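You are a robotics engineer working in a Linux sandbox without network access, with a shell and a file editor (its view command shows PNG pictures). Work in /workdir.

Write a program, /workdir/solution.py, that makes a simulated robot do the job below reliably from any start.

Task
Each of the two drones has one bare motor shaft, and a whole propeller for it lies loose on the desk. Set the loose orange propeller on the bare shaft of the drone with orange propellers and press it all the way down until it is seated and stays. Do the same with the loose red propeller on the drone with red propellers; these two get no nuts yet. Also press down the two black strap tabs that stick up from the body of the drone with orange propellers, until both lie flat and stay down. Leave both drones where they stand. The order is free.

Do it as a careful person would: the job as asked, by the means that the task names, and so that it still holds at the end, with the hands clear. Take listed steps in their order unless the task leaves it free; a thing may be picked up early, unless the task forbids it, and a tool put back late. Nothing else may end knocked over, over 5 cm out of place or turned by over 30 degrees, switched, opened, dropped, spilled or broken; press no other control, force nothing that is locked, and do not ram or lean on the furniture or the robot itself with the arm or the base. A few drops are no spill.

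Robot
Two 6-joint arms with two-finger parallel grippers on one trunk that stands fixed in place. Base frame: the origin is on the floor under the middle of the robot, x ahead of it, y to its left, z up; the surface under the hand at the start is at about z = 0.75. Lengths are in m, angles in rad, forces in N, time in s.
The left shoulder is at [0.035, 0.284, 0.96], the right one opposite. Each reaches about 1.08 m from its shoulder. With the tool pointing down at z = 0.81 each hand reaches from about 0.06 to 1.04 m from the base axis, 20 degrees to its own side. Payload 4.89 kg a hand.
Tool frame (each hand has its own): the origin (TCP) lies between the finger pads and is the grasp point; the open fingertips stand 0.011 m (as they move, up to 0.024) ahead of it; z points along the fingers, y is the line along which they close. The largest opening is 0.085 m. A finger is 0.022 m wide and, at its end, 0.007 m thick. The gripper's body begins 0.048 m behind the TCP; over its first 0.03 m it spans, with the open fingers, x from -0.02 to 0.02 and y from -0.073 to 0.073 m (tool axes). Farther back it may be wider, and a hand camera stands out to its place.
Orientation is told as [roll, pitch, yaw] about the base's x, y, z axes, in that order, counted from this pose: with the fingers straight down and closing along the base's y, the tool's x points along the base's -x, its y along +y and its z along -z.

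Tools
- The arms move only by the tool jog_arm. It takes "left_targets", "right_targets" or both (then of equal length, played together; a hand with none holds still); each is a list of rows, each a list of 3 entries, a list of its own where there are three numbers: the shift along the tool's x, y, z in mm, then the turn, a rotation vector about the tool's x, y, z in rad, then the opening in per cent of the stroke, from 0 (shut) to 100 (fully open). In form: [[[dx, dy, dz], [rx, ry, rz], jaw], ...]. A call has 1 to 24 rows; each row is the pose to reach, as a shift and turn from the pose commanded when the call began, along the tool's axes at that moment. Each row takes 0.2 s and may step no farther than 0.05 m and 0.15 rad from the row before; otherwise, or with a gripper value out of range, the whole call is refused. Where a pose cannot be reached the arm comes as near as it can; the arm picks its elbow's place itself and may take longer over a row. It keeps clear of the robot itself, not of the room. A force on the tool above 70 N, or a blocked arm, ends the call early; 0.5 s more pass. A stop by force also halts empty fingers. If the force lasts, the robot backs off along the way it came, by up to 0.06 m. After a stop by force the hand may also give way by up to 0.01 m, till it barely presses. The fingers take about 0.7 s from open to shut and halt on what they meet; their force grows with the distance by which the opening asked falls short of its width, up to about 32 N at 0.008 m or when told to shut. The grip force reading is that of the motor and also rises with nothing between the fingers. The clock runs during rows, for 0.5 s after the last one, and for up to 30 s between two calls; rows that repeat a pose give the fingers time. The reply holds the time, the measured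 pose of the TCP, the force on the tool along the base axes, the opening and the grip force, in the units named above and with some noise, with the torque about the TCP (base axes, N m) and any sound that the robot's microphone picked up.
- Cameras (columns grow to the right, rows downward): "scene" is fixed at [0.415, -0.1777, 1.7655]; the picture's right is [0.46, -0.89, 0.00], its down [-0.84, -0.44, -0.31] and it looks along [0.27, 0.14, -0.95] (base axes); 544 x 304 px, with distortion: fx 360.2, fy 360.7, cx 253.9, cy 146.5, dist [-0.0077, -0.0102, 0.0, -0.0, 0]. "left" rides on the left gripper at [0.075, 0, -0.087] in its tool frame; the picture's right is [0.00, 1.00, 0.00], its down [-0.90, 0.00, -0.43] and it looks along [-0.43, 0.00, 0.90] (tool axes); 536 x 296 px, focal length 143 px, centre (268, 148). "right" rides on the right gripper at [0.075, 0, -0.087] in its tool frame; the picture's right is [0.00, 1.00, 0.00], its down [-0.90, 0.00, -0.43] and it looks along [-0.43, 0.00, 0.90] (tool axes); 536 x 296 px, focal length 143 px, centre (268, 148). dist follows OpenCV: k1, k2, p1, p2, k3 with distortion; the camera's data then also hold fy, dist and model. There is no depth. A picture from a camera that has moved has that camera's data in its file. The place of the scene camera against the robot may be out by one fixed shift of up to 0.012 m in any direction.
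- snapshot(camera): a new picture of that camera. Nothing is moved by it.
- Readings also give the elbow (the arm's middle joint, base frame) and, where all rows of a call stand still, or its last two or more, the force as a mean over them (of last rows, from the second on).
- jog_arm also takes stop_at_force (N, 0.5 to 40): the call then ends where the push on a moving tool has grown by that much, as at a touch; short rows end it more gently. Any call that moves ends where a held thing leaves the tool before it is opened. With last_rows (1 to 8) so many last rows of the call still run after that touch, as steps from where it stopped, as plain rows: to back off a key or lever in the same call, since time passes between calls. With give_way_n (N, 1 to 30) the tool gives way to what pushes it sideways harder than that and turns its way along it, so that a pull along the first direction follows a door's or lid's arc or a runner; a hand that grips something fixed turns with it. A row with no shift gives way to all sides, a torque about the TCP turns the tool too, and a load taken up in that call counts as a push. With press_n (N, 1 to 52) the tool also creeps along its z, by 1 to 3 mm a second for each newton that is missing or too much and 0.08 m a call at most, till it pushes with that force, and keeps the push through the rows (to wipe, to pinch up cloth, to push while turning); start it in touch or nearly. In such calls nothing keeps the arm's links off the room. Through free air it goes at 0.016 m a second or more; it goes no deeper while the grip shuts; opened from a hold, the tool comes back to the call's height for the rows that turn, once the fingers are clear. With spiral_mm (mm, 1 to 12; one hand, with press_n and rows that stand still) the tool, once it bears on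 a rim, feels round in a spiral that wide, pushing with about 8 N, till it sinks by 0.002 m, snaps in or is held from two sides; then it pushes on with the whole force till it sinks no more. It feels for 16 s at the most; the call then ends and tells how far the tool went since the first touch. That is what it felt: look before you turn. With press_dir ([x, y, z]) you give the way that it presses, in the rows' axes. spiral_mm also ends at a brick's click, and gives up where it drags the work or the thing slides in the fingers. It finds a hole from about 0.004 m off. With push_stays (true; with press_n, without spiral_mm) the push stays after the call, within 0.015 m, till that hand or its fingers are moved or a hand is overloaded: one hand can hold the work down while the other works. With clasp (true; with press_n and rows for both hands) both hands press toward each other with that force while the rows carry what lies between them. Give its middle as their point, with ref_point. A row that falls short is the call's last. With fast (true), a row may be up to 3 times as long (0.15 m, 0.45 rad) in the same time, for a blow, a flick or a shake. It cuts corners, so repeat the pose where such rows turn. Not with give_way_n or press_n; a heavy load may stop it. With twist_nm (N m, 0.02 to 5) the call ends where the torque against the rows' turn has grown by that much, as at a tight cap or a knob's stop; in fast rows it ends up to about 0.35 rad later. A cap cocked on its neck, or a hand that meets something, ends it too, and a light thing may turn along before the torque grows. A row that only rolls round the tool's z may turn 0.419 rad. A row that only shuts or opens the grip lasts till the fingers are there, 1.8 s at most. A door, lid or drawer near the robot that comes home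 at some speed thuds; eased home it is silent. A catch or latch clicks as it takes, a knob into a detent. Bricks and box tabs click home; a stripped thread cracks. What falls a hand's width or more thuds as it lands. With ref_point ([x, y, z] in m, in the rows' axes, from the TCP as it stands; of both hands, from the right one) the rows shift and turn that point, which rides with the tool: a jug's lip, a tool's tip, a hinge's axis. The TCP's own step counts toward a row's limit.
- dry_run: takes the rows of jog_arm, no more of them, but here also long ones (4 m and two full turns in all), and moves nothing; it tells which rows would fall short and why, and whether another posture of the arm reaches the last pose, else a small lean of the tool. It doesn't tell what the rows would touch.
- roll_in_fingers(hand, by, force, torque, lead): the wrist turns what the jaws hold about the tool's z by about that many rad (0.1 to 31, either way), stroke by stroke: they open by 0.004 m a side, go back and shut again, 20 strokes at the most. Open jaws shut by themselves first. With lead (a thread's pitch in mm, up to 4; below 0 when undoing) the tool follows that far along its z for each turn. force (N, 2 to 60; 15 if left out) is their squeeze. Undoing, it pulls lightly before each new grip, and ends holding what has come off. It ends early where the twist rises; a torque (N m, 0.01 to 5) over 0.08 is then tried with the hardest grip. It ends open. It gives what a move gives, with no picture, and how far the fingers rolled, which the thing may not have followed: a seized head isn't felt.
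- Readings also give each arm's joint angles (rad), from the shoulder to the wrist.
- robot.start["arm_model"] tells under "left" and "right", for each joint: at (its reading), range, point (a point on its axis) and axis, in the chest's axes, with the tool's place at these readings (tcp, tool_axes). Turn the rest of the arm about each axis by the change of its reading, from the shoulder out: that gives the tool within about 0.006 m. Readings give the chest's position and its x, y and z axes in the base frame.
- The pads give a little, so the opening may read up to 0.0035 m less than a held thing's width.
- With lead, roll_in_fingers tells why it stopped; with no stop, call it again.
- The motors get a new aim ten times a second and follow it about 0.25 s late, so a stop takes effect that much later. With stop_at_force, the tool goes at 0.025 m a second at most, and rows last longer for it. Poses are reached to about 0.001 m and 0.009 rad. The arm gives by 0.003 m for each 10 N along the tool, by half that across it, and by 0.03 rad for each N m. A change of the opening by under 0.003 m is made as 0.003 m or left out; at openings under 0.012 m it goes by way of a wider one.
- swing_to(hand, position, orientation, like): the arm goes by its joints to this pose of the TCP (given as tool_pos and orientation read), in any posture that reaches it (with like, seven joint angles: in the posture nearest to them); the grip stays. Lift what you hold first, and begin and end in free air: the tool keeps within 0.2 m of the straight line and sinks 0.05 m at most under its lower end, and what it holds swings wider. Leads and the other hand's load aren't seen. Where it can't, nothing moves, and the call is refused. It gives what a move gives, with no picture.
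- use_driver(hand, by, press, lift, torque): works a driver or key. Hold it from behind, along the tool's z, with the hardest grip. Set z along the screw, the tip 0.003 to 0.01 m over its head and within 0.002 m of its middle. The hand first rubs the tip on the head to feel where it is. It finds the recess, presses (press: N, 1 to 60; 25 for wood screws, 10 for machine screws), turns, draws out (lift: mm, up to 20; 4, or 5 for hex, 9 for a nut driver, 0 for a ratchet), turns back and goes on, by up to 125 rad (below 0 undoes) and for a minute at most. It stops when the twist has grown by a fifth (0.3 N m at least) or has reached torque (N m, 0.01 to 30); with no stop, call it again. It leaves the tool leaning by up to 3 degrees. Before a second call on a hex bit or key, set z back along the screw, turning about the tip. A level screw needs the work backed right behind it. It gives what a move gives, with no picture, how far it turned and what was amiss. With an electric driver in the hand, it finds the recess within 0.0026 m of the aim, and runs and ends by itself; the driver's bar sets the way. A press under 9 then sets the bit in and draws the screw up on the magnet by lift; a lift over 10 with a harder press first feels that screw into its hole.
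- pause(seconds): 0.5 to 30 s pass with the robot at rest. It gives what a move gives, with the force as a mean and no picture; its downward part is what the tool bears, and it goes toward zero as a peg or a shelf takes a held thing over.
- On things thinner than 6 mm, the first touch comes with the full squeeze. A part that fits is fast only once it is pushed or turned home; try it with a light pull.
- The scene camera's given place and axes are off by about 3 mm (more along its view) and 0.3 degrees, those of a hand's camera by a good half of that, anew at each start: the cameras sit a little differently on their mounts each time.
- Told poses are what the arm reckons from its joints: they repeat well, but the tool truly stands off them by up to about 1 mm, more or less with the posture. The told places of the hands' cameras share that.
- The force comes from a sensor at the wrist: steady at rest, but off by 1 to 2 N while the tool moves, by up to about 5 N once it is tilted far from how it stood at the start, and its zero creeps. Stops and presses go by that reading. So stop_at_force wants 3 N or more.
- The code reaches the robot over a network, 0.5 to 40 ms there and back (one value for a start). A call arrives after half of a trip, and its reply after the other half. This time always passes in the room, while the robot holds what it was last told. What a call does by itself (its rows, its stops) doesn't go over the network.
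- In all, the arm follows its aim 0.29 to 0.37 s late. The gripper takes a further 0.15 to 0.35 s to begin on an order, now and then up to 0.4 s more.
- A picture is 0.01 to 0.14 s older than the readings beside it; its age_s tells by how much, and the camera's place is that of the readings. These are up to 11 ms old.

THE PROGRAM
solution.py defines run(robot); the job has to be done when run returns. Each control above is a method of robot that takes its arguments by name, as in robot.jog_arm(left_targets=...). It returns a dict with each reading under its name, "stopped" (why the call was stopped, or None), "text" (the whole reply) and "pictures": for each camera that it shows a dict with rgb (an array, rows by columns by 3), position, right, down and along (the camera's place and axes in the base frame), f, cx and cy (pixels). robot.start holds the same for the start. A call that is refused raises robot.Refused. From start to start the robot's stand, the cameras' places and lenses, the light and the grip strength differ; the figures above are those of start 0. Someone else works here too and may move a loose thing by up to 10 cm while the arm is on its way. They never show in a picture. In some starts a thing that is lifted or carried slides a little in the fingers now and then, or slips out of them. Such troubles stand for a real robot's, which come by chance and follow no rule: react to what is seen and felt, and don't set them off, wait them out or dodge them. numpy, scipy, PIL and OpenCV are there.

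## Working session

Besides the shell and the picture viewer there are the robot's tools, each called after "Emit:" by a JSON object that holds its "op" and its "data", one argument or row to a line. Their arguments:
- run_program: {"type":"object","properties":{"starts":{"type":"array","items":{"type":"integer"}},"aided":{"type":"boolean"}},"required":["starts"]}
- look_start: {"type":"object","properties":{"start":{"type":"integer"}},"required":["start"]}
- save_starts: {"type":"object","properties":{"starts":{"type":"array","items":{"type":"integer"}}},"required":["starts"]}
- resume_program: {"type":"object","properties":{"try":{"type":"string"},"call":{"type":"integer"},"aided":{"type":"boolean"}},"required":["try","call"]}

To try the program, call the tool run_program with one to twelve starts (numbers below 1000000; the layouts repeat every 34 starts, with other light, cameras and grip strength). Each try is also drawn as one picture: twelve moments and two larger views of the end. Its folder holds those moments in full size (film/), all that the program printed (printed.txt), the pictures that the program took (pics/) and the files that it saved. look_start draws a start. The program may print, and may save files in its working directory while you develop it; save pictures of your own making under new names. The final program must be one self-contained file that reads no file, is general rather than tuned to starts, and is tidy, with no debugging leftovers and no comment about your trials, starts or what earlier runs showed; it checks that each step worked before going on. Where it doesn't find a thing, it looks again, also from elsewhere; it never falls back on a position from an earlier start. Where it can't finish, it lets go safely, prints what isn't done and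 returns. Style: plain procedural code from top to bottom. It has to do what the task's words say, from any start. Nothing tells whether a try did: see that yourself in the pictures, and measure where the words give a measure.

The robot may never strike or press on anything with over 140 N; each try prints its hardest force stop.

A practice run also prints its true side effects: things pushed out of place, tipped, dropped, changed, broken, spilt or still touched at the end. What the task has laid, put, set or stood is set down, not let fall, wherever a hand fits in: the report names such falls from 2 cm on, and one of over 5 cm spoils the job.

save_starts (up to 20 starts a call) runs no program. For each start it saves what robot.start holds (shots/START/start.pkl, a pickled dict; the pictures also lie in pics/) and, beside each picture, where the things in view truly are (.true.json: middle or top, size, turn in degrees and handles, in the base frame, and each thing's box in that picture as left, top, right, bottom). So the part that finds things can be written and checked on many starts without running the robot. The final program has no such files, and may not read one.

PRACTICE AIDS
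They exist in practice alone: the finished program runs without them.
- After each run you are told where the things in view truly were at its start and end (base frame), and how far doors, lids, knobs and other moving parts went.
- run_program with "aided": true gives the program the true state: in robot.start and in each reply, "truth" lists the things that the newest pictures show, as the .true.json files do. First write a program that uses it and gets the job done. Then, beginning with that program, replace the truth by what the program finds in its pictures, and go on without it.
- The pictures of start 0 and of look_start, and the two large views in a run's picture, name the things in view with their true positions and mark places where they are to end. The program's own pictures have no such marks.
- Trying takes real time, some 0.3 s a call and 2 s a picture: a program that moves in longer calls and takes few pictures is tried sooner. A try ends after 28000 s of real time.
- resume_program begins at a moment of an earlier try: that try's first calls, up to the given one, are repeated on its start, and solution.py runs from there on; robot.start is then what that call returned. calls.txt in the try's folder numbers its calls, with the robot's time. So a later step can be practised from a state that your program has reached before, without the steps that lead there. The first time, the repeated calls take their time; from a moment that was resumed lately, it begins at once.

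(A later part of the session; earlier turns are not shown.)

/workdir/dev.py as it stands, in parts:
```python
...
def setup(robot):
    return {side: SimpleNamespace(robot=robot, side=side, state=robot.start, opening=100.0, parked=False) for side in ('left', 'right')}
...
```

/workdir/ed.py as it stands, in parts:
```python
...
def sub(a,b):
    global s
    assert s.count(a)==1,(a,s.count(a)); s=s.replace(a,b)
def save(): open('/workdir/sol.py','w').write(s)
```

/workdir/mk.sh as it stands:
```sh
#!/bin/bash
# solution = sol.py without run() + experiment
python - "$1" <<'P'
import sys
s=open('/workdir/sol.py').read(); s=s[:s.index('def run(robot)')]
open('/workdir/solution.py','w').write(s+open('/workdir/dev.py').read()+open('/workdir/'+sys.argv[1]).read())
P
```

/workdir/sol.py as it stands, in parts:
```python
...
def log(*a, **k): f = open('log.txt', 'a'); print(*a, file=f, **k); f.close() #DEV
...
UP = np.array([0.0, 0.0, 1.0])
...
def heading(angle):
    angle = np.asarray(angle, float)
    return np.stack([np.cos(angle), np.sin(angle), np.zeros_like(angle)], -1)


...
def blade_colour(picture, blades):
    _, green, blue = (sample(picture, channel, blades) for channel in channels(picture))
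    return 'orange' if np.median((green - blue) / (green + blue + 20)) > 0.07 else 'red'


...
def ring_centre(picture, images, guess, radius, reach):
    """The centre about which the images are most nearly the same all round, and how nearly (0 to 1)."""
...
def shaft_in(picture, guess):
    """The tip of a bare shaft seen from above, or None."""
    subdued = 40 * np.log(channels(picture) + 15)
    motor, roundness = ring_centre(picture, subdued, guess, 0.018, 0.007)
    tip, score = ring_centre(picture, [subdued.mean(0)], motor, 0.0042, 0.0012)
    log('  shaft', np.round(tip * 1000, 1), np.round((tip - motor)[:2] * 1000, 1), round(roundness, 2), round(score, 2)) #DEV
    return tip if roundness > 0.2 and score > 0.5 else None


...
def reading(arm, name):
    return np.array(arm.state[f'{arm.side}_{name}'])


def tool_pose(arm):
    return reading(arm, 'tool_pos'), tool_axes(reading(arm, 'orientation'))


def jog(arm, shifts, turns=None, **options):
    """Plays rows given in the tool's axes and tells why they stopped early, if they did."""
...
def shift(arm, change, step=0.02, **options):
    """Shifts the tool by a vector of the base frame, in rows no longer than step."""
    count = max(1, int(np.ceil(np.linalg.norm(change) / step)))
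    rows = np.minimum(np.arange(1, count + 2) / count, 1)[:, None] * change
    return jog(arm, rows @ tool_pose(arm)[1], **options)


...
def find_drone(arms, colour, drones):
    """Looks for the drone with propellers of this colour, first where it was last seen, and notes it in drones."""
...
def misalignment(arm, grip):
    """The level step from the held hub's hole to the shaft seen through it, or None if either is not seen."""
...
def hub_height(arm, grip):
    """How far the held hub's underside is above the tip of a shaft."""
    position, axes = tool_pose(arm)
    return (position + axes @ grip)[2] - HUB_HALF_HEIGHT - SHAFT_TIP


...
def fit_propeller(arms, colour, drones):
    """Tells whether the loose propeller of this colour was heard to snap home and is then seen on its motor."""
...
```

View /workdir/runs/050_start31/film.png

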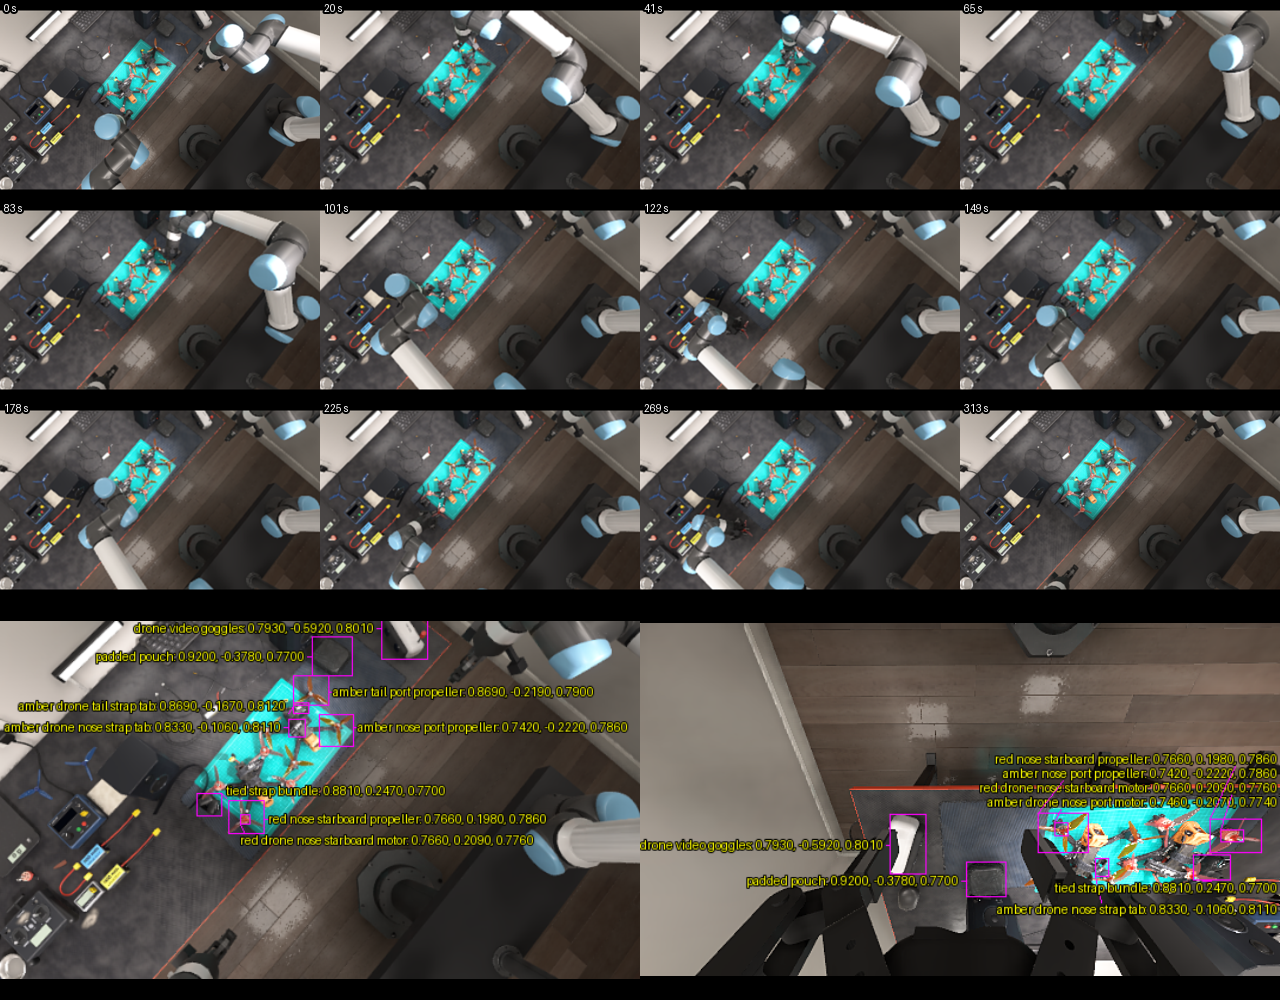

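```bash
cd /workdir && grep -E "shaft|propeller|drone" runs/050_start28/log.txt | cut -c1-130; echo; grep -hE "shaft" runs/050_start*/log.txt runs/045_start*/log.txt | cut -c1-100; ls runs/050_start28/pics | tr '\n' ' '; grep -E "  propeller|shaft|hole|floor|no hold" runs/050_start27/log.txt
```

```text
  drone [ 0.7744 -0.1252 -0.167 ] [0.04 0.99 0.98 0.89]
  drone [ 0.7714  0.1092 -0.1633] [ 0.87 -0.08  0.75  0.93]
  drone [ 0.7747 -0.1256 -0.1708] [0.03 0.99 0.98 0.88]
  drone [ 0.7742 -0.1248 -0.1708] [0.02 0.99 0.98 0.91]
  drone [ 0.7745 -0.1251 -0.1708] [0.04 0.99 0.98 0.95]
  propeller orange [ 0.698 -0.38   0.756  0.     0.     0.502]
  shaft [ 694.3 -203.7  797.5] [0.1 0.2] 0.45 0.9
  drone [ 0.7746 -0.1247 -0.1558] [0.99 0.97 0.98 0.86]
  drone [ 0.7706  0.1096 -0.167 ] [ 0.86 -0.04  0.73  0.94]
  propeller red [0.721 0.378 0.756 0.    0.    0.807]
  shaft [715.4 209.8 797.5] [-0.1  0.1] 0.76 0.43
  drone [ 0.7708  0.1096 -0.1633] [0.85 0.27 0.73 0.94]
  propeller red [0.721 0.378 0.756 0.    0.    0.807]
  shaft [715.3 209.6 797.5] [0.  0.1] 0.76 0.31
  drone [ 0.7706  0.1095 -0.167 ] [0.86 0.1  0.75 0.95]
  propeller red [0.721 0.378 0.756 0.    0.    0.807]
  shaft [715.1 209.4 797.5] [-0.2 -0.1] 0.76 0.5
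  drone [ 0.7705  0.1095 -0.1633] [0.85 0.28 0.72 0.94]
  propeller red [0.721 0.378 0.756 0.    0.    0.8  ]
  shaft [715.4 209.4 797.5] [-0.2  0.1] 0.76 0.4
  drone [ 0.7707  0.1096 -0.167 ] [0.86 0.27 0.69 0.93]
  propeller red [0.721 0.379 0.756 0.    0.    0.819]
  shaft [715.1 209.7 797.5] [-0.4  0. ] 0.76 0.48
  drone [ 0.771   0.1097 -0.167 ] [0.86 0.28 0.71 0.94]
  propeller red [0.721 0.378 0.756 0.    0.    0.807]
  shaft [715.2 209.7 797.5] [-0.2  0. ] 0.76 0.42
  drone [ 0.7706  0.1092 -0.167 ] [0.84 0.27 0.74 0.94]
  propeller red [0.721 0.379 0.756 0.    0.    0.819]
  shaft [715.  209.7 797.5] [-0.2  0.1] 0.77 0.4
  drone [ 0.771   0.1098 -0.1633] [0.83 0.1  0.73 0.94]
  propeller red [0.721 0.378 0.756 0.    0.    0.807]
  shaft [715.3 209.5 797.5] [-0.1  0. ] 0.76 0.53
  drone [ 0.771   0.1093 -0.1783] [0.85 0.91 0.8  0.96]
  drone [ 0.7747 -0.1247 -0.152 ] [0.99 0.98 0.98 0.85]

  shaft [ 742.5 -205.4  797.5] [0.  0.4] 0.44 0.79
  shaft [ 742.5 -205.6  797.5] [-0.   0.4] 0.46 0.82
  shaft [767.  211.9 797.5] [-0.1  0.2] 0.68 0.86
  shaft [ 694.3 -203.7  797.5] [0.1 0.2] 0.45 0.9
  shaft [715.4 209.8 797.5] [-0.1  0.1] 0.76 0.43
  shaft [715.3 209.6 797.5] [0.  0.1] 0.76 0.31
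  shaft [715.1 209.4 797.5] [-0.2 -0.1] 0.76 0.5
  shaft [715.4 209.4 797.5] [-0.2  0.1] 0.76 0.4
  shaft [715.1 209.7 797.5] [-0.4  0. ] 0.76 0.48
  shaft [715.2 209.7 797.5] [-0.2  0. ] 0.76 0.42
  shaft [715.  209.7 797.5] [-0.2  0.1] 0.77 0.4
  shaft [715.3 209.5 797.5] [-0.1  0. ] 0.76 0.53
  shaft [ 747.4 -207.8  797.5] [0.3 0.2] 0.43 0.87
  shaft [764.1 210.8 797.5] [-0.4  0. ] 0.72 0.71
  shaft [ 694.6 -205.1  797.5] [0.1 0.2] 0.47 0.91
  shaft [714.3 211.7 797.5] [-0.5 -0.4] 0.57 0.92
  shaft [ 746.9 -207.5  797.5] [0.2 0.1] 0.45 0.83
  shaft [765.6 209.6 797.5] [0.1 0.3] 0.68 0.87
  shaft [765.4 209.3 797.5] [0.1 0.3] 0.67 0.86
  shaft [ 695.6 -206.6  797.5] [0.1 0.2] 0.41 0.93
  shaft [714.4 209.1 797.5] [0.1 0. ] 0.78 0.71
  shaft [ 695.2 -205.6  797.5] [0.  0.3] 0.41 0.91
  shaft [ 695.2 -205.7  797.5] [-0.  0.] 0.43 0.88
  shaft [712.4 209.  797.5] [ 0.  -0.1] 0.75 0.76
  shaft [ 745.1 -254.2  797.5] [0.  0.2] 0.46 0.86
  shaft [765.8 157.8 797.5] [-0.   0.2] 0.72 0.6
  shaft [ 694.1 -153.7  797.5] [0.  0.3] 0.37 0.89
  shaft [716.9 260.5 797.5] [-0.   0.1] 0.76 0.79
  shaft [717.9 261.1 797.5] [0.  0.3] 0.76 0.85
  shaft [ 744.9 -205.6  797.5] [0.  0.3] 0.47 0.9
  shaft [765.3 208.1 797.5] [0.2 0.1] 0.68 0.92
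  shaft [ 696.1 -208.2  797.5] [0.  0.1] 0.44 0.91
  shaft [715.8 209.1 797.5] [-0.1  0. ] 0.67 0.95
  shaft [ 695.3 -153.3  797.5] [0.1 0.2] 0.36 0.9
  shaft [716.  259.5 797.5] [-0.4 -0.1] 0.71 0.77
  shaft [ 743.4 -205.5  797.5] [ 0. -0.] 0.47 0.93
  shaft [766.2 209.8 797.5] [-0.1  0.2] 0.74 0.63
  shaft [ 693.4 -204.8  797.5] [-0.   0.2] 0.44 0.93
  shaft [716.6 211.1 797.5] [-0.2  0. ] 0.73 0.86
  shaft [ 747.1 -206.9  797.5] [ 0.2 -0.1] 0.46 0.94
  shaft [ 746.8 -207.4  797.5] [-0.1  0. ] 0.45 0.93
  shaft [766.7 209.5 797.5] [0.1 0.3] 0.71 0.73
  shaft [ 694.3 -207.5  797.5] [0.1 0.5] 0.38 0.84
  shaft [ 687.  -200.7  797.5] [-0.1  0.2] 0.36 0.82
  shaft [ 687.2 -200.7  797.5] [-0.1  0.3] 0.36 0.86
  shaft [715.9 206.5 797.5] [0.  0.3] 0.77 0.76
  shaft [ 742.6 -207.   797.5] [0.  0.1] 0.44 0.93
  shaft [764.8 210.5 797.5] [0.1 0. ] 0.61 0.95
  shaft [ 692.6 -206.2  797.5] [0.1 0.1] 0.45 0.94
  shaft [715.4 208.5 797.5] [-0.1 -0.1] 0.6 0.93
000_left.json 000_left.png 000_right.json 000_right.png 000_scene.json 000_scene.png 003_right.json 003_right.png 006_right.json 006_right.png 010_left.json 010_left.png 014_right.json 014_right.png 030_right.json 030_right.png 032_right.json 032_right.png 035_right.json 035_right.png 038_right.json 038_right.png 044_right.json 044_right.png 046_right.json 046_right.png 051_right.json 051_right.png 056_right.json 056_right.png 058_right.json 058_right.png 060_right.json 060_right.png 063_right.json 063_right.png 070_right.json 070_right.png 074_left.json 074_left.png 077_left.json 077_left.png 080_left.json 080_left.png 084_left.json 084_left.png 086_left.json 086_left.png 090_left.json 090_left.png 093_left.json 093_left.png 096_left.json 096_left.png 099_left.json 099_left.png 103_left.json 103_left.png 105_left.json 105_left.png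 109_left.json 109_left.png 112_left.json 112_left.png 115_left.json 115_left.png 118_left.json 118_left.png 122_left.json 122_left.png 124_left.json 124_left.png 127_left.json 127_left.png 131_left.json 131_left.png 133_left.json 133_left.png 137_left.json 137_left.png 140_left.json 140_left.png 142_left.json 142_left.png 146_left.json 146_left.png 151_left.json 151_left.png 153_left.json 153_left.png 157_left.json 157_left.png 162_left.json 162_left.png 164_left.json 164_left.png 166_left.json 166_left.png 169_left.json 169_left.png 171_left.json 171_left.png 174_left.json 174_left.png 176_left.json 176_left.png 183_left.json 183_left.png 186_right.json 186_right.png   propeller orange [ 0.749 -0.384  0.756  0.     0.     0.496]
  shaft [ 742.5 -205.4  797.5] [0.  0.4] 0.44 0.79
  hole [ 747.8 -380.5  756. ] [-0.8  3.7] 0.23 0.82
  hole [ 748.1 -380.5  756.7] [0.3 0. ] 0.3 0.82
  floor 0.7527479241766464
  propeller orange [ 0.749 -0.388  0.756  0.     0.     0.515]
  shaft [ 742.5 -205.6  797.5] [-0.   0.4] 0.46 0.82
  hole [ 747.5 -386.1  756. ] [-1.  2.] 0.28 0.86
  hole [ 747.7 -386.   756.5] [0.2 0.1] 0.26 0.84
  floor 0.7525020334202058
  propeller red [0.772 0.381 0.756 0.    0.    0.813]
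  shaft [767.  211.9 797.5] [-0.1  0.2] 0.68 0.86
  floor 0.7498283150891638
```

```bash
cd /workdir && sed -n '/propeller orange/,/press/p' runs/050_start27/log.txt | head -40 | cut -c1-140; for s in 32 35 36; do echo == $s; sed -n '/propeller red/,/press/p' runs/050_start$s/log.txt | grep -E "bore|probe|held" | sed 's/ \+/ /g' | cut -c1-90 | head -24; done; python - <<'E'
import cv2,numpy as np
ims=[]
for s,n in ((28,'080_left'),(28,'090_left'),(28,'146_left')):
    im=cv2.imread(f'runs/050_start{s}/pics/{n}.png'); ims.append(cv2.resize(im[180:260,228:308],None,fx=5,fy=5,interpolation=cv2.INTER_CUBIC))
cv2.imwrite('view/a.png',np.hstack(ims))
E
```

```text
  propeller orange [ 0.749 -0.384  0.756  0.     0.     0.496]
  shaft [ 742.5 -205.4  797.5] [0.  0.4] 0.44 0.79
  hole [ 747.8 -380.5  756. ] [-0.8  3.7] 0.23 0.82
  hole [ 748.1 -380.5  756.7] [0.3 0. ] 0.3 0.82
  floor 0.7527479241766464
  held [-0.1  1.9] 0.0135 17.6
    hand [178.19 264.99] 0.0135    bore [-0.8   1.02] 0.07 z 6.7
  drone [ 0.8246 -0.1294 -0.1633] [0.12 0.98 0.94 0.89]
  tab nose 118.05458
  tab tail 112.52533
  candidates [([0.749, -0.388, 0.515], np.float32(0.92), 'orange'), ([0.873, 0.011, 1.53], np.float32(0.55), 'red'), ([0.819, 0.0, 0.927], n
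  propeller orange [ 0.749 -0.388  0.756  0.     0.     0.515]
  shaft [ 742.5 -205.6  797.5] [-0.   0.4] 0.46 0.82
  hole [ 747.5 -386.1  756. ] [-1.  2.] 0.28 0.86
  hole [ 747.7 -386.   756.5] [0.2 0.1] 0.26 0.84
  floor 0.7525020334202058
  held [0.9 2. ] 0.0135 18.0
    hand [178.77 264.94] 0.0135    bore [-0.02  0.  ] 0.09 z 6.6
    hand [178.74 264.91] 0.0135    bore [-0.07  0.22] 0.12 z 4.8
    hand [178.77 264.85] 0.0135    bore [0.04 0.27] 0.15 z 2.8
  probe right depth 10.8 True
    hand [178.74 264.78] 0.0135    bore [ 0.31 -0.04] 0.16 z -10.8
  press 20 corner -16.6 True 0.0135
== 32
 held [0.5 1.9] 0.0136 18.4
 hand [179.94 267.69] 0.0136 bore [-0.11 -0.56] 0.33 z 6.9
 hand [179.6 267.58] 0.0136 bore [0.6 0.47] 0.31 z 5.0
 hand [179.85 267.66] 0.0136 bore [ 0. -0.71] 0.33 z 1.9
 probe left depth 1.7 False
 hand [179.84 267.36] 0.0136 bore [-0.71 0.49] 0.32 z 7.2
 hand [179.66 267.62] 0.0136 bore [0.38 0.09] 0.32 z 4.2
 hand [179.67 267.64] 0.0136 bore [0.36 0.07] 0.33 z 2.9
 probe left depth 1.7 False
 hand [179.83 267.37] 0.0136 bore [-0.62 0.44] 0.3 z 7.1
 hand [179.75 267.71] 0.0136 bore [ 0.6 -0.22] 0.27 z 5.1
 hand [179.72 267.7 ] 0.0136 bore [ 0.53 -0.16] 0.29 z 1.9
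 probe left depth 1.7 False
 hand [180. 267.47] 0.0136 bore [-0.73 -0.11] 0.31 z 7.1
 hand [179.68 267.48] 0.0136 bore [0.24 0.2 ] 0.34 z 4.1
 hand [179.71 267.45] 0.0136 bore [0.16 0.2 ] 0.34 z 2.9
 probe left depth 1.7 False
 hand [179.7 267.57] 0.0136 bore [0.44 0.04] 0.29 z 6.9
 hand [179.67 267.71] 0.0136 bore [ 0.56 -0.07] 0.3 z 4.6
 hand [179.81 267.41] 0.0136 bore [-0.56 0.49] 0.36 z 2.8
 probe left depth 1.5 False
 hand [179.9 267.7] 0.0136 bore [ 0. -0.84] 0.29 z 6.7
 hand [179.7 267.46] 0.0136 bore [0.36 0.33] 0.32 z 4.7
 hand [179.79 267.45] 0.0136 bore [-0.51 0.64] 0.33 z 2.8
== 35
 held [3.9 2.2] 0.0136 19.0
 hand [182.07 267.5 ] 0.0136 bore [-1.04 0.4 ] 0.34 z 7.0
 hand [181.99 267.62] 0.0136 bore [0.13 0.07] 0.4 z 4.9
 hand [181.86 267.7 ] 0.0136 bore [0.47 0.13] 0.39 z 2.6
 probe left depth 1.7 False
 hand [182.13 267.62] 0.0136 bore [-0.44 -0.18] 0.35 z 6.8
 hand [181.9 267.73] 0.0136 bore [0.69 0.11] 0.42 z 4.8
 hand [182.22 267.83] 0.0136 bore [-0.27 -0.6 ] 0.36 z 2.6
 probe left depth 1.4 False
 hand [182.02 267.62] 0.0136 bore [0.31 0.73] 0.32 z 6.9
 hand [181.88 267.79] 0.0136 bore [ 0.73 -0.09] 0.4 z 4.6
 hand [182.04 267.57] 0.0136 bore [-0.6 0.47] 0.38 z 2.8
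 probe left depth 1.7 False
 hand [181.89 267.86] 0.0136 bore [ 0.62 -0.22] 0.39 z 6.8
 hand [181.9 267.69] 0.0136 bore [0.27 0.47] 0.37 z 4.9
 hand [182.14 267.55] 0.0136 bore [-0.62 0.11] 0.38 z 2.6
 probe left depth 1.7 False
 hand [182.14 267.78] 0.0136 bore [ 0.04 -0.78] 0.35 z 6.5
 hand [182.06 267.61] 0.0136 bore [-0.38 0.18] 0.37 z 5.6
 hand [181.94 267.7 ] 0.0136 bore [0.62 0.38] 0.43 z 2.0
 probe left depth 1.5 False
 hand [182.17 267.79] 0.0136 bore [-0.38 -0.31] 0.35 z 6.8
 hand [181.91 267.66] 0.0136 bore [0.56 0.42] 0.41 z 4.5
 hand [182.18 267.74] 0.0136 bore [-0.4 -0.33] 0.37 z 2.7
== 36
 held [1.3 1.5] 0.0134 19.1
 hand [179.78 267.47] 0.0134 bore [-0.36 0.07] 0.7 z 7.1
 hand [179.89 267.53] 0.0134 bore [0.42 0.33] 0.7 z 5.1
 hand [179.81 267.45] 0.0134 bore [-0.42 0.09] 0.76 z 1.7
 probe left depth 1.8 False
 hand [179.88 267.5 ] 0.0134 bore [ 0.58 -0.29] 0.73 z 6.6
 hand [179.77 267.4 ] 0.0134 bore [-0.27 0.02] 0.74 z 5.0
 hand [179.9 267.47] 0.0134 bore [0.27 0.11] 0.78 z 2.7
 probe left depth 1.9 False
 hand [179.83 267.47] 0.0134 bore [ 0.36 -0.04] 0.75 z 6.8
 hand [179.88 267.43] 0.0134 bore [-0.31 -0.22] 0.8 z 4.9
 hand [179.81 267.41] 0.0134 bore [-0.2 -0.16] 0.74 z 2.2
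 probe left depth 2.0 False
 hand [179.81 267.51] 0.0134 bore [0.18 0.53] 0.64 z 6.9
 hand [179.89 267.47] 0.0134 bore [ 0.51 -0.11] 0.71 z 5.1
 hand [179.73 267.45] 0.0134 bore [-0.18 0.09] 0.69 z 2.7
 probe left depth 2.0 False
 hand [179.73 267.41] 0.0134 bore [-0.2 0.04] 0.73 z 7.2
 hand [179.76 267.42] 0.0134 bore [-0.16 0.09] 0.74 z 4.2
 hand [179.77 267.41] 0.0134 bore [-0.13 0.09] 0.78 z 3.3
 probe left depth 2.0 False
 hand [179.86 267.54] 0.0134 bore [ 0.47 -0.2 ] 0.74 z 7.0
 hand [179.86 267.5 ] 0.0134 bore [ 0.49 -0.13] 0.77 z 4.9
 hand [179.75 267.46] 0.0134 bore [-0.4 0.07] 0.77 z 2.0
```

View /workdir/view/a.png

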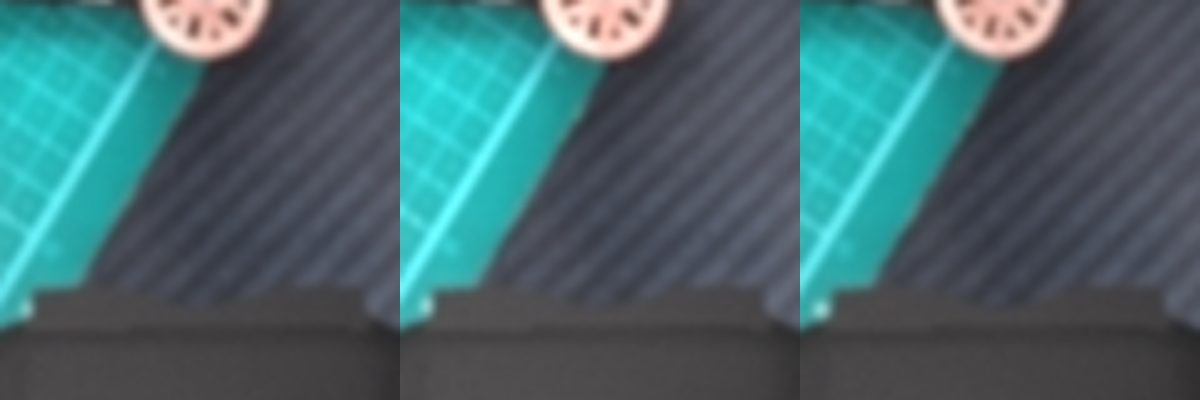

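```bash
cd /workdir && cat > t16.py <<'E'
import glob,re,numpy as np
num=r'-?\d+\.?\d*'
for d in sorted(glob.glob('runs/041_start*')+glob.glob('runs/045_start*')+glob.glob('runs/050_start*')):
    L=open(d+'/log.txt').read().split('\n'); col=None
    S={k:[] for k in 'tabU tabD mounted bare boreO boreR inO inR holeC holeS loose'.split()}
    for l in L:
        if l.startswith('  propeller'): col=l.split()[1]
        if l.startswith('  tab'):
            v=float(l.split()[-1]); S['tabD' if v>50 else 'tabU'].append(v)
        if l.startswith('  drone'):
            v=np.array(re.findall(num,l.split('] [')[1]),float); S['mounted']+=list(v[v>0.45]); S['bare']+=list(v[v<=0.45])
        m=re.search(r'bore \[.*\] (%s) z (%s)'%(num,num),l)
        if m: S[('in' if float(m[2])<-5 else 'bore')+col[0].upper()].append(float(m[1]))
        m=re.search(r'  hole .*\] (%s) (%s)$'%(num,num),l)
        if m: S['holeC'].append(float(m[1])); S['holeS'].append(float(m[2]))
    print(d[5:], ' '.join('%s %s'%(k,('%.2f'%(max(v) if k in('tabU','bare') else min(v))).replace('.00','') if v else '-') for k,v in S.items() if k!='loose'))
E
python t16.py; python - <<'E'
import cv2,numpy as np
ims=[]
for s,n in ((28,'080_left'),(28,'090_left'),(28,'146_left'),(27,'046_right')):
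    im=cv2.imread(f'runs/050_start{s}/pics/{n}.png')
    if im is not None: ims.append(cv2.resize(im[150:210,238:298],None,fx=5,fy=5,interpolation=cv2.INTER_CUBIC))
cv2.imwrite('view/a.png',np.hstack(ims))
E
```

```text
041_start15 tabU 42.68 tabD 119.89 mounted 0.55 bare 0.16 boreO 0.16 boreR 0.87 inO 0.18 inR 1.08 holeC 0.26 holeS 0.84
041_start16 tabU 25.11 tabD 58.72 mounted 0.56 bare 0.28 boreO 0.26 boreR 0.34 inO 0.37 inR 0.37 holeC 0.28 holeS 0.85
041_start17 tabU 45.59 tabD 93.98 mounted 0.72 bare 0.24 boreO 0.30 boreR 0.45 inO 0.39 inR 0.58 holeC 0.31 holeS 0.85
041_start18 tabU 23.69 tabD 67.93 mounted 0.56 bare 0.16 boreO 0.45 boreR 0.63 inO 0.74 inR 0.93 holeC 0.38 holeS 0.87
045_start19 tabU 49.15 tabD 125.73 mounted 0.79 bare 0.18 boreO 0.39 boreR 0.66 inO 0.81 inR 0.72 holeC - holeS -
045_start20 tabU 48.05 tabD 51.70 mounted 0.69 bare 0.23 boreO 0.25 boreR 0.52 inO 0.50 inR 0.48 holeC 0.34 holeS 0.87
045_start21 tabU 49.09 tabD 117.03 mounted 0.59 bare 0.16 boreO 0.15 boreR 0.29 inO 0.40 inR 0.29 holeC 0.37 holeS 0.86
045_start22 tabU 42.54 tabD 111.54 mounted 0.63 bare 0.26 boreO 0.26 boreR 0.50 inO 0.35 inR 0.50 holeC 0.36 holeS 0.88
045_start23 tabU 27.92 tabD 65.62 mounted 0.73 bare 0.16 boreO 0.22 boreR 0.42 inO 0.91 inR 0.40 holeC 0.40 holeS 0.92
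045_start24 tabU 48.08 tabD 51.31 mounted 0.60 bare 0.31 boreO 0.16 boreR 0.31 inO 0.30 inR 0.34 holeC 0.35 holeS 0.83
045_start25 tabU 32.56 tabD 59.33 mounted 0.76 bare 0.18 boreO 0.25 boreR 0.86 inO 0.50 inR 1.11 holeC 0.41 holeS 0.86
045_start26 tabU 44.47 tabD 98.52 mounted 0.69 bare 0.14 boreO 0.43 boreR 0.84 inO 0.58 inR 1.12 holeC 0.44 holeS 0.90
050_start27 tabU 32.52 tabD 66.39 mounted 0.70 bare 0.36 boreO 0.07 boreR 0.52 inO 0.16 inR 0.63 holeC 0.23 holeS 0.82
050_start28 tabU 49.96 tabD 51.68 mounted 0.69 bare 0.28 boreO 0.22 boreR 0.19 inO 0.29 inR 0.27 holeC 0.28 holeS 0.85
050_start29 tabU 12.79 tabD 59.19 mounted 0.72 bare 0.15 boreO 0.93 boreR 0.34 inO 1.09 inR 0.42 holeC 0.43 holeS 0.89
050_start30 tabU 47.05 tabD 98.98 mounted 0.83 bare 0.19 boreO 0.34 boreR 0.76 inO 0.41 inR 1.08 holeC 0.37 holeS 0.88
050_start31 tabU 30.35 tabD 50.11 mounted 0.56 bare 0.32 boreO 0.20 boreR 0.53 inO 0.59 inR 0.53 holeC 0.26 holeS 0.87
050_start32 tabU 44.82 tabD 50.08 mounted 0.71 bare 0.27 boreO 0.60 boreR 0.27 inO 0.77 inR 0.30 holeC 0.34 holeS 0.88
050_start33 tabU 38.75 tabD 105.30 mounted 0.60 bare 0.22 boreO 0.13 boreR 0.30 inO 0.21 inR 0.35 holeC 0.29 holeS 0.83
050_start34 tabU 40.90 tabD 53.33 mounted 0.63 bare 0.15 boreO 0.49 boreR 0.21 inO 0.70 inR 0.21 holeC 0.32 holeS 0.88
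050_start35 tabU 41.27 tabD 101.30 mounted 0.65 bare 0.29 boreO 0.28 boreR 0.31 inO 0.42 inR 0.32 holeC 0.35 holeS 0.88
050_start36 tabU 49.81 tabD 66.83 mounted 0.68 bare 0.17 boreO 0.16 boreR 0.64 inO 0.26 inR 0.72 holeC 0.36 holeS 0.87
```

View /workdir/view/a.png

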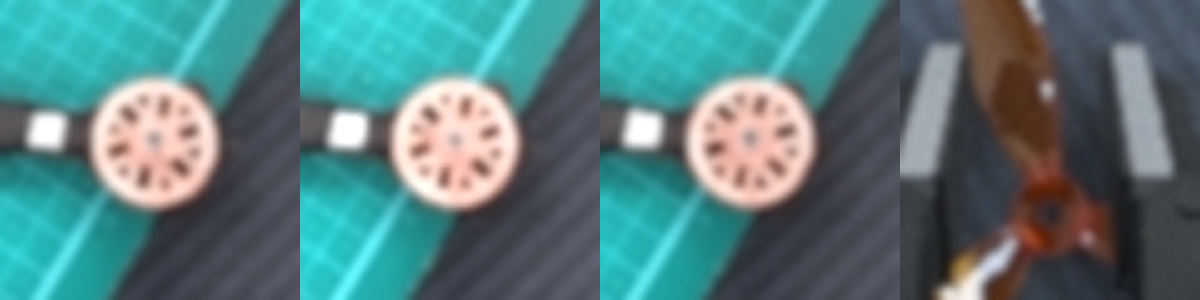

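```bash
cd /workdir && cat > t17.py <<'E'
import glob,re,sys,numpy as np
num=r'-?\d+\.?\d*'
for d in sorted(sum([glob.glob('runs/%s_start*'%r) for r in sys.argv[1:]],[])):
    L=open(d+'/log.txt').read().split('\n'); T=[]; cand=[]; M=[]
    for i,l in enumerate(L):
        if l.startswith('  drone'):
            p=np.array(re.findall(num,l.split('] [')[0]),float)
            if p[1]<0 and L[i+1].startswith('  tab'): T.append('%d/%d'%(float(L[i+1].split()[-1]),float(L[i+2].split()[-1])))
        if l.startswith('  candid'):
            c=re.findall(r"\(\[(%s), (%s), %s\], (?:np.float32\()?(%s)\)?, '(\w+)'"%(num,num,num,num),l)
            cand.append(c)
        if l.startswith('  propeller') and cand and 'None' not in l:
            p=np.array(re.findall(num,l),float)
            hit=[c for c in cand[-1] if abs(float(c[0])-p[0])+abs(float(c[1])-p[1])<0.004]
            if hit: M.append(hit[0][3][0]+hit[0][2])
    print(d[9:].ljust(8),' '.join(T[:7]).ljust(58),' '.join(M[:4]))
E
python t17.py 041 045 050
```

```text
start15  -1/-4 -1/-2 140/123 149/131 133/119                        o0.83 r0.86
start16  -16/0 -19/-4 130/132 143/141 134/128 142/120 147/129       o0.84 o0.96 o0.86 r0.83
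start17  -15/-2 -11/-3 133/102 132/106 122/93                       o0.84 r0.86
start18  -14/-5 -13/8 139/98 142/110 146/91                         o0.91 r0.87
start19  -5/0 -11/-6 151/126 157/127 149/125 152/133                o0.88 r0.85
start20  -4/7 -11/-3 153/121 144/125 145/122 156/134                o0.89 r0.86
start21  -28/11 -25/-3 123/122 128/125 129/117 126/117              o0.91 r0.76
start22  -10/-2 -3/-12 159/140 170/133 165/123 138/111              o0.92 r0.88
start23  -18/-1 -18/3 135/123 126/128 128/121 136/130 132/132       o0.94 o0.96 r0.89
start24  -7/-14 -5/-4 135/104 123/102 122/101 121/103 122/104       o0.84 o0.87 o0.87 r0.86
start25  -19/8 -15/3 131/127 131/123 131/129 137/127                o0.92 r0.84
start26  -9/5 -8/-6 154/128 149/124 139/112 152/98                  o0.94 r0.86
start27  -19/4 -14/-1 119/101 104/107 118/112 101/111 101/95        o0.9 o0.92 r0.89
start28  -12/-9 -6/-5 148/121 147/114 128/100 151/116               o0.93 r0.85 r0.87 r0.86
start29  -16/5 -12/8 144/140 145/142 149/129 146/155                o0.9 r0.81
start30  -12/-21 -18/-10 131/106 147/121 140/98 130/99              o0.94 r0.87
start31  -25/7 -41/7 127/128 120/132 110/113 129/117                o0.94 r0.86 r0.84
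start32  -5/1 -13/-6 150/135 159/120 140/117 141/120                o0.9 r0.84
start33  -10/-4 -8/-5 115/105 126/108 127/107 132/114 121/106       o0.83 o0.87 r0.85
start34  -33/-1 -30/4 139/118 152/121 136/121 129/117               o0.85 r0.82
start35  -8/3 -13/-2 115/109 119/106 113/101 116/101                o0.9 r0.88 r0.85
start36  -28/0 -23/5 130/128 108/119 112/118 130/112                o0.89 r0.83
```

```bash
cd /workdir && cat dev.py; echo ------; cat e34.py; echo ------; sed -n 20,50p e12.py; cat ed.py
```

```text
import pickle
np.set_printoptions(precision=4, suppress=True)
K = {}
def look(arm):
    r = arm.robot.snapshot(camera=arm.side)
    for t in r.get('truth') or []: K[t['name']] = t
    return r['pictures'][arm.side]
def setup(robot):
    return {side: SimpleNamespace(robot=robot, side=side, state=robot.start, opening=100.0, parked=False) for side in ('left', 'right')}
def tru(name):
    t = K.get(name, {}); return t.get('centre'), t.get('yaw'), t.get('tilt'), t.get('foot_top_z')
RED = 'red nose starboard propeller'; AMBER = 'amber nose port propeller'
------
def thread_onto(arm, grip):
    rng = np.random.default_rng(1)
    for k in range(30):
        bias = np.r_[rng.uniform(-0.0005, 0.0005, 2), 0]
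        step = misalignment(arm, grip)
        for height in (0.0048, 0.0025):
            if step is not None:
                shift(arm, step + bias + (height - hub_height(arm, grip)) * UP, 0.005)
                step = misalignment(arm, grip)
        if step is None: return False
        p0, a0 = tool_pose(arm); h0 = p0 + a0 @ grip
        depths = np.arange(0.0012, hub_height(arm, grip) + 0.0105, 0.0012)
        stopped = jog(arm, (step + bias - depths[:, None] * UP) @ tool_pose(arm)[1], stop_at_force=3)
        p1, a1 = tool_pose(arm); h1 = p1 + a1 @ grip
        hit = (not stopped) or hub_height(arm, grip) < -0.008
        after = misalignment(arm, grip) if hit else None
        log('P', arm.side, *np.round(1000 * np.r_[step[:2], bias[:2], (h1 - h0)[:2], -hub_height(arm, grip)], 2), int(hit), *([np.nan] * 2 if after is None else np.round(after[:2] * 1000, 2)))
        if hit and k > 24: return True
        shift(arm, (0.007 - hub_height(arm, grip)) * UP, 0.002)
    return False
ATTEMPTS = 2
def run(robot):
    arms = setup(robot); drones = {}
    find_drone(arms, 'orange', drones); find_drone(arms, 'red', drones)
    for colour in ('orange', 'red'): print(colour, fit_propeller(arms, colour, drones))
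------
        shift(h,R[:,0]*0.011,step=0.002,jaw=20,hold=2); move(h,jaw=0,hold=5); p0=pose(h)[0]; R0=R
        shift(h,Z*0.012,step=0.01,hold=2); pic=snap(h,'held'); p,Q=pose(h); c,s=hub_outline(pic,p+Q@[.0115,0,.0195],Q); held=Q.T@(c-p)-bias; held[2]=0.024
        print(h,'bias',bias*1000,'held',held*1000)
        shift(h,Z*0.05,step=0.01)
        G=lean(np.radians(yawg),-0.35); P=C-u*0.022
        move(g,P+Z*0.92-G[:,2]*0.024,G,jaw=0); snap(g,'holder above')
        move(g,P+Z*0.82-G[:,2]*0.024,G); move(g,P+Z*0.77-G[:,2]*0.024,G,step=0.004,stop_at_force=4); 
        move(g,hold=6,press_n=25,press_dir=(G.T@-Z).tolist(),push_stays=True); print(pose(g)[0]*1000); snap(g,'holding')
        R=axes(np.radians(yaw2))
        offs=[(0,0),(1.2,0),(0,1.2),(-1.2,0),(0,-1.2),(0,0)]
        for i,off in enumerate(offs):
            q=m-R@CAM; q[2]=0.838; move(h,q,R,step=0.02,hold=2); pic=snap(h,'shaft'); m,s2,c1,s1=shaft_tip(pic,m)
            p,Q=pose(h); c,s=hub_outline(pic,p+Q@[.0115,0,.0195],Q); now=Q.T@(c-p)-bias
            aim=m+R@[off[0]/1000,off[1]/1000,0]
            move(h,aim-R@held+Z*0.007,R,step=0.02); move(h,aim-R@held+Z*0.002,R)
            p,Q=pose(h); a=R.T@(p+Q@held-m)*1000; t=S['r']['clock']
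            move(h,hold=2,press_n=9,spiral_mm=3); p,Q=pose(h); b=R.T@(p+Q@held-m)*1000
            print(off,a[:2],b,'now',(now-held)[:2]*1000,'%.2f'%s2,m[:2]*1000,S['r'][h+'_grip_width'],round(S['r']['clock']-t,1),heard(),S['r'][g+'_force'])
            snap(h,'pressed')
            if i==len(offs)-1: break
            shift(h,Z*(0.838-p[2]),step=0.003,stop_at_force=22)
            if S['r']['stopped']: print('pull',heard(),S['r'][h+'_force']); break
        snap('scene','both'); move(h,jaw=22,hold=4); shift(h,Z*0.1); shift(g,Z*0.1,step=0.02)
        for k in (h,g): move(k,[0.58,0.40 if k=='left' else -0.40,1.03],axes(),jaw=100)
    save()
s=open('/workdir/sol.py').read()
def rep(a,b,new):
    global s
    i=s.index(a); j=s.index(b,i) if b else len(s)
    s=s[:i]+new+s[j:]
def sub(a,b):
    global s
    assert s.count(a)==1,(a,s.count(a)); s=s.replace(a,b)
def save(): open('/workdir/sol.py','w').write(s)
```

```bash
cd /workdir && python - <<'E'
from ed import *
sub("""    tip, score = ring_centre(picture, [subdued.mean(0)], motor, 0.0042, 0.0012)
""","""    tip, score = ring_centre(picture, [subdued.mean(0)], motor, 0.0042, 0.0012)
""")
sub("return tip if roundness > 0.2 and score > 0.5 else None","return None if roundness < 0.2 else tip if score > 0.5 else motor")
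sub("""    return 'orange' if np.median(""","""    if blades.size > 70 or blades.ndim == 2: log('  colour %.3f' % np.median((green - blue) / (green + blue + 20)), blades.shape) #DEV
    return 'orange' if np.median(""")
save()
E
cat > e38.py <<'E'
def down(arm, step):
    depths = np.arange(0.0012, hub_height(arm, GRIP[0]) + 0.0105, 0.0012)
    stopped = jog(arm, (step - depths[:, None] * UP) @ tool_pose(arm)[1], stop_at_force=3)
    return (not stopped) or hub_height(arm, GRIP[0]) < -0.008
GRIP = [None]
def thread_onto(arm, grip):
    rng = np.random.default_rng(1); GRIP[0] = grip
    for k in range(16):
        bias = [0.0005, 0.0008][k // 2 % 2] * heading(rng.uniform(0, 6.3)); radius = [0.0006, 0.001][k % 2]
        step = misalignment(arm, grip)
        for height in (0.0048, 0.0025):
            if step is not None:
                shift(arm, 0.7 * step + (height - hub_height(arm, grip)) * UP, 0.005)
                step = misalignment(arm, grip)
        if step is None: return False
        hit = down(arm, 0.7 * step + bias); d0 = -hub_height(arm, grip); f0 = reading(arm, 'force')
        if hit: log('P', arm.side, 'bias %.1f direct' % (1000 * np.linalg.norm(bias)))
        else:
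            t = np.arange(1, 17); rows = np.minimum(np.minimum(t, 16 - t) / 3, 1)[:, None] * radius * heading(t * 2 * np.pi / 9)
            jog(arm, rows @ tool_pose(arm)[1]); d1 = -hub_height(arm, grip); f1 = reading(arm, 'force')
            hit = down(arm, np.zeros(3))
            after = misalignment(arm, grip) if hit else None
            log('P', arm.side, 'bias %.1f radius %.1f depth %.1f %.1f %.1f' % tuple(1000 * np.r_[np.linalg.norm(bias), radius, d0, d1, -hub_height(arm, grip)]), hit, np.round(f0, 1), np.round(f1, 1), None if after is None else np.round(after[:2] * 1000, 1))
        if hit and k > 12: return True
        shift(arm, (0.007 - hub_height(arm, grip)) * UP, 0.002)
    return False
ATTEMPTS = 2
def run(robot):
    arms = setup(robot); drones = {}
    find_drone(arms, 'orange', drones); find_drone(arms, 'red', drones)
    for colour in ('orange', 'red'): print(colour, fit_propeller(arms, colour, drones))
E
./mk.sh e38.py
```

```text
(no output)
```

Emit:
{"op": "run_program", "data": {
  "starts": [36,23],
  "aided": true
}}

```text
start 36: the program ran to its end; ended at 503 s after 374 calls; force stops 0; side effects: none; picture: runs/051_start36/film.png
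truly, at the start (base frame, m): amber drone nose port motor middle [0.745, -0.205, 0.776], turned to -0.0 degrees (shut 0.0, open 360.0); red drone nose starboard motor middle [0.765, 0.209, 0.776], turned to 0.0 degrees (shut 0.0, open 360.0); amber drone nose strap tab middle [0.839, -0.075, 0.808], turned to 70.0 degrees (shut 0.0, open 70.0); amber drone tail strap tab middle [0.864, -0.201, 0.817], turned to 70.0 degrees (shut 0.0, open 70.0); amber nose port propeller middle [0.75, -0.396, 0.757], turned -90.0 degrees; red nose port propeller middle [0.74, 0.019, 0.786], turned -89.0 degrees; red drone nose port motor middle [0.736, 0.031, 0.775], turned to 0.3 degrees (shut 0.0, open 360.0); red drone nose strap tab middle [0.827, 0.147, 0.796], turned to -0.0 degrees (shut 0.0, open 70.0); red drone nose battery strap middle [0.822, 0.122, 0.79], slid to -0.0 (shut -0.003, open 0.003); amber nose starboard propeller middle [0.777, -0.012, 0.788], turned -90.0 degrees; red-propeller drone middle [0.817, 0.109, 0.777], turned -99.0 degrees; amber drone nose battery strap middle [0.831, -0.13, 0.797], slid to -0.0 (shut -0.003, open 0.003); amber-propeller drone middle [0.825, -0.126, 0.777], turned -99.0 degrees; amber tail port propeller middle [0.868, -0.221, 0.788], turned -90.0 degrees; red drone tail strap tab middle [0.857, 0.065, 0.797], turned to -0.0 degrees (shut 0.0, open 70.0); red drone tail battery strap middle [0.861, 0.09, 0.792], slid to -0.0 (shut -0.003, open 0.003)
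truly, at the end (base frame, m): amber drone nose port motor middle [0.762, -0.222, 0.773], turned to 45.4 degrees (shut 0.0, open 360.0); red drone nose starboard motor middle [0.767, 0.211, 0.776], turned to -20.3 degrees (shut 0.0, open 360.0); amber drone nose strap tab middle [0.817, -0.071, 0.811], turned to 70.0 degrees (shut 0.0, open 70.0); amber drone tail strap tab middle [0.876, -0.186, 0.816], turned to 70.0 degrees (shut 0.0, open 70.0); red drone power socket middle [0.914, 0.098, 0.807], turned to 8.0 degrees (shut -15.0, open 45.0); red drone tail strap tab middle [0.855, 0.065, 0.797], turned to -0.0 degrees (shut 0.0, open 70.0); red drone tail battery strap middle [0.86, 0.09, 0.792], slid to -0.0 (shut -0.003, open 0.003); red drone nose strap tab middle [0.827, 0.148, 0.796], turned to -0.0 degrees (shut 0.0, open 70.0); red drone nose battery strap middle [0.822, 0.123, 0.79], slid to -0.0001 (shut -0.003, open 0.003); red drone power wires middle [0.903, 0.092, 0.788], turned to -0.3 degrees (shut -10.0, open 10.0); red tail starboard propeller middle [0.896, 0.198, 0.786], turned -91.0 degrees; red tail port propeller middle [0.862, 0.021, 0.786], turned -94.0 degrees; red-propeller drone middle [0.816, 0.11, 0.777], turned -101.0 degrees; red drone tail starboard motor middle [0.898, 0.186, 0.776], turned to -0.2 degrees (shut 0.0, open 360.0); red drone tail port motor middle [0.865, 0.009, 0.776], turned to -3.4 degrees (shut 0.0, open 360.0); amber tail starboard propeller middle [0.876, -0.04, 0.792], turned -85.0 degrees
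truly, parts that move: amber drone nose port motor turns from 0 (shut) to 360 (open) degrees: -0 at the start, -7.2 to 45.4 on the way, 45.4 at the end; red drone nose starboard motor turns from 0 (shut) to 360 (open) degrees: 0 at the start, -23.8 to 0.2 on the way, -20.3 at the end; amber drone nose strap tab turns from 0 (shut) to 70 (open) degrees: 70 at the start, 70 to 70 on the way, 70 at the end; amber drone tail strap tab turns from 0 (shut) to 70 (open) degrees: 70 at the start, 70 to 70 on the way, 70 at the end; red drone nose port motor turns from 0 (shut) to 360 (open) degrees: 0.3 at the start, 0.3 to 0.3 on the way, 0.3 at the end; red drone nose strap tab turns from 0 (shut) to 70 (open) degrees: -0 at the start, -0 to -0 on the way, -0 at the end; red drone nose battery strap slides from -3 (shut) to 3 (open) mm: -0 at the start, -0.1 to -0 on the way, -0.1 at the end; amber drone nose battery strap slides from -3 (shut) to 3 (open) mm: -0 at the start, -0 to -0 on the way, -0 at the end
orange False
red True

start 23: the program ran to its end; ended at 615 s after 473 calls; force stops 0; side effects: none; picture: runs/051_start23/film.png
truly, at the start (base frame, m): amber drone nose port motor middle [0.745, -0.205, 0.776], turned to -0.0 degrees (shut 0.0, open 360.0); red drone nose starboard motor middle [0.765, 0.209, 0.776], turned to 0.0 degrees (shut 0.0, open 360.0); amber drone nose strap tab middle [0.839, -0.075, 0.808], turned to 70.0 degrees (shut 0.0, open 70.0); amber drone tail strap tab middle [0.864, -0.201, 0.817], turned to 70.0 degrees (shut 0.0, open 70.0); red drone nose strap tab middle [0.827, 0.147, 0.796], turned to -0.0 degrees (shut 0.0, open 70.0); red drone nose battery strap middle [0.822, 0.122, 0.79],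 slid to -0.0 (shut -0.003, open 0.003); red nose port propeller middle [0.74, 0.019, 0.786], turned -89.0 degrees; red-propeller drone middle [0.817, 0.109, 0.777], turned -99.0 degrees; red drone nose port motor middle [0.736, 0.031, 0.775], turned to 0.3 degrees (shut 0.0, open 360.0); amber nose port propeller middle [0.75, -0.396, 0.757], turned -90.0 degrees; red drone tail battery strap middle [0.861, 0.09, 0.792], slid to -0.0 (shut -0.003, open 0.003); red drone tail strap tab middle [0.857, 0.065, 0.797], turned to -0.0 degrees (shut 0.0, open 70.0); red tail starboard propeller middle [0.894, 0.199, 0.786], turned -90.0 degrees; red drone tail starboard motor middle [0.897, 0.187, 0.776], turned to -0.3 degrees (shut 0.0, open 360.0); tied strap bundle middle [0.881, 0.246, 0.77], turned -88.0 degrees; amber nose starboard propeller middle [0.777, -0.012, 0.788], turned -90.0 degrees
truly, at the end (base frame, m): amber drone nose port motor middle [0.746, -0.212, 0.774], turned to 86.9 degrees (shut 0.0, open 360.0); red drone nose starboard motor middle [0.77, 0.21, 0.776], turned to 3.7 degrees (shut 0.0, open 360.0); amber drone nose strap tab middle [0.83, -0.075, 0.81], turned to 70.0 degrees (shut 0.0, open 70.0); amber drone tail strap tab middle [0.864, -0.2, 0.817], turned to 70.0 degrees (shut 0.0, open 70.0); red drone power socket middle [0.915, 0.093, 0.807], turned to 8.0 degrees (shut -15.0, open 45.0); red drone tail strap tab middle [0.855, 0.062, 0.797], turned to -0.0 degrees (shut 0.0, open 70.0); red drone tail battery strap middle [0.86, 0.087, 0.792], slid to -0.0001 (shut -0.003, open 0.003); red drone nose strap tab middle [0.829, 0.146, 0.796], turned to -0.0 degrees (shut 0.0, open 70.0); red drone nose battery strap middle [0.823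, 0.121, 0.79], slid to -0.0001 (shut -0.003, open 0.003); red drone power wires middle [0.903, 0.088, 0.788], turned to -0.4 degrees (shut -10.0, open 10.0); red tail starboard propeller middle [0.899, 0.195, 0.786], turned -93.0 degrees; red tail port propeller middle [0.859, 0.018, 0.786], turned -91.0 degrees; red-propeller drone middle [0.817, 0.108, 0.777], turned -102.0 degrees; red drone tail starboard motor middle [0.901, 0.182, 0.776], turned to -0.4 degrees (shut 0.0, open 360.0); red drone tail port motor middle [0.863, 0.006, 0.776], turned to 1.4 degrees (shut 0.0, open 360.0); propeller nut middle [0.732, 0.034, 0.793], turned -80.0 degrees
truly, parts that move: amber drone nose port motor turns from 0 (shut) to 360 (open) degrees: -0 at the start, -0 to 89.4 on the way, 86.9 at the end; red drone nose starboard motor turns from 0 (shut) to 360 (open) degrees: 0 at the start, -0.3 to 3.7 on the way, 3.7 at the end; amber drone nose strap tab turns from 0 (shut) to 70 (open) degrees: 70 at the start, 70 to 70 on the way, 70 at the end; amber drone tail strap tab turns from 0 (shut) to 70 (open) degrees: 70 at the start, 70 to 70 on the way, 70 at the end; red drone nose strap tab turns from 0 (shut) to 70 (open) degrees: -0 at the start, -0 to -0 on the way, -0 at the end; red drone nose battery strap slides from -3 (shut) to 3 (open) mm: -0 at the start, -0.1 to -0 on the way, -0.1 at the end; red drone nose port motor turns from 0 (shut) to 360 (open) degrees: 0.3 at the start, 0.3 to 0.3 on the way, 0.3 at the end; red drone tail battery strap slides from -3 (shut) to 3 (open) mm: -0 at the start, -0.1 to -0 on the way, -0.1 at the end
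orange False
red True
```

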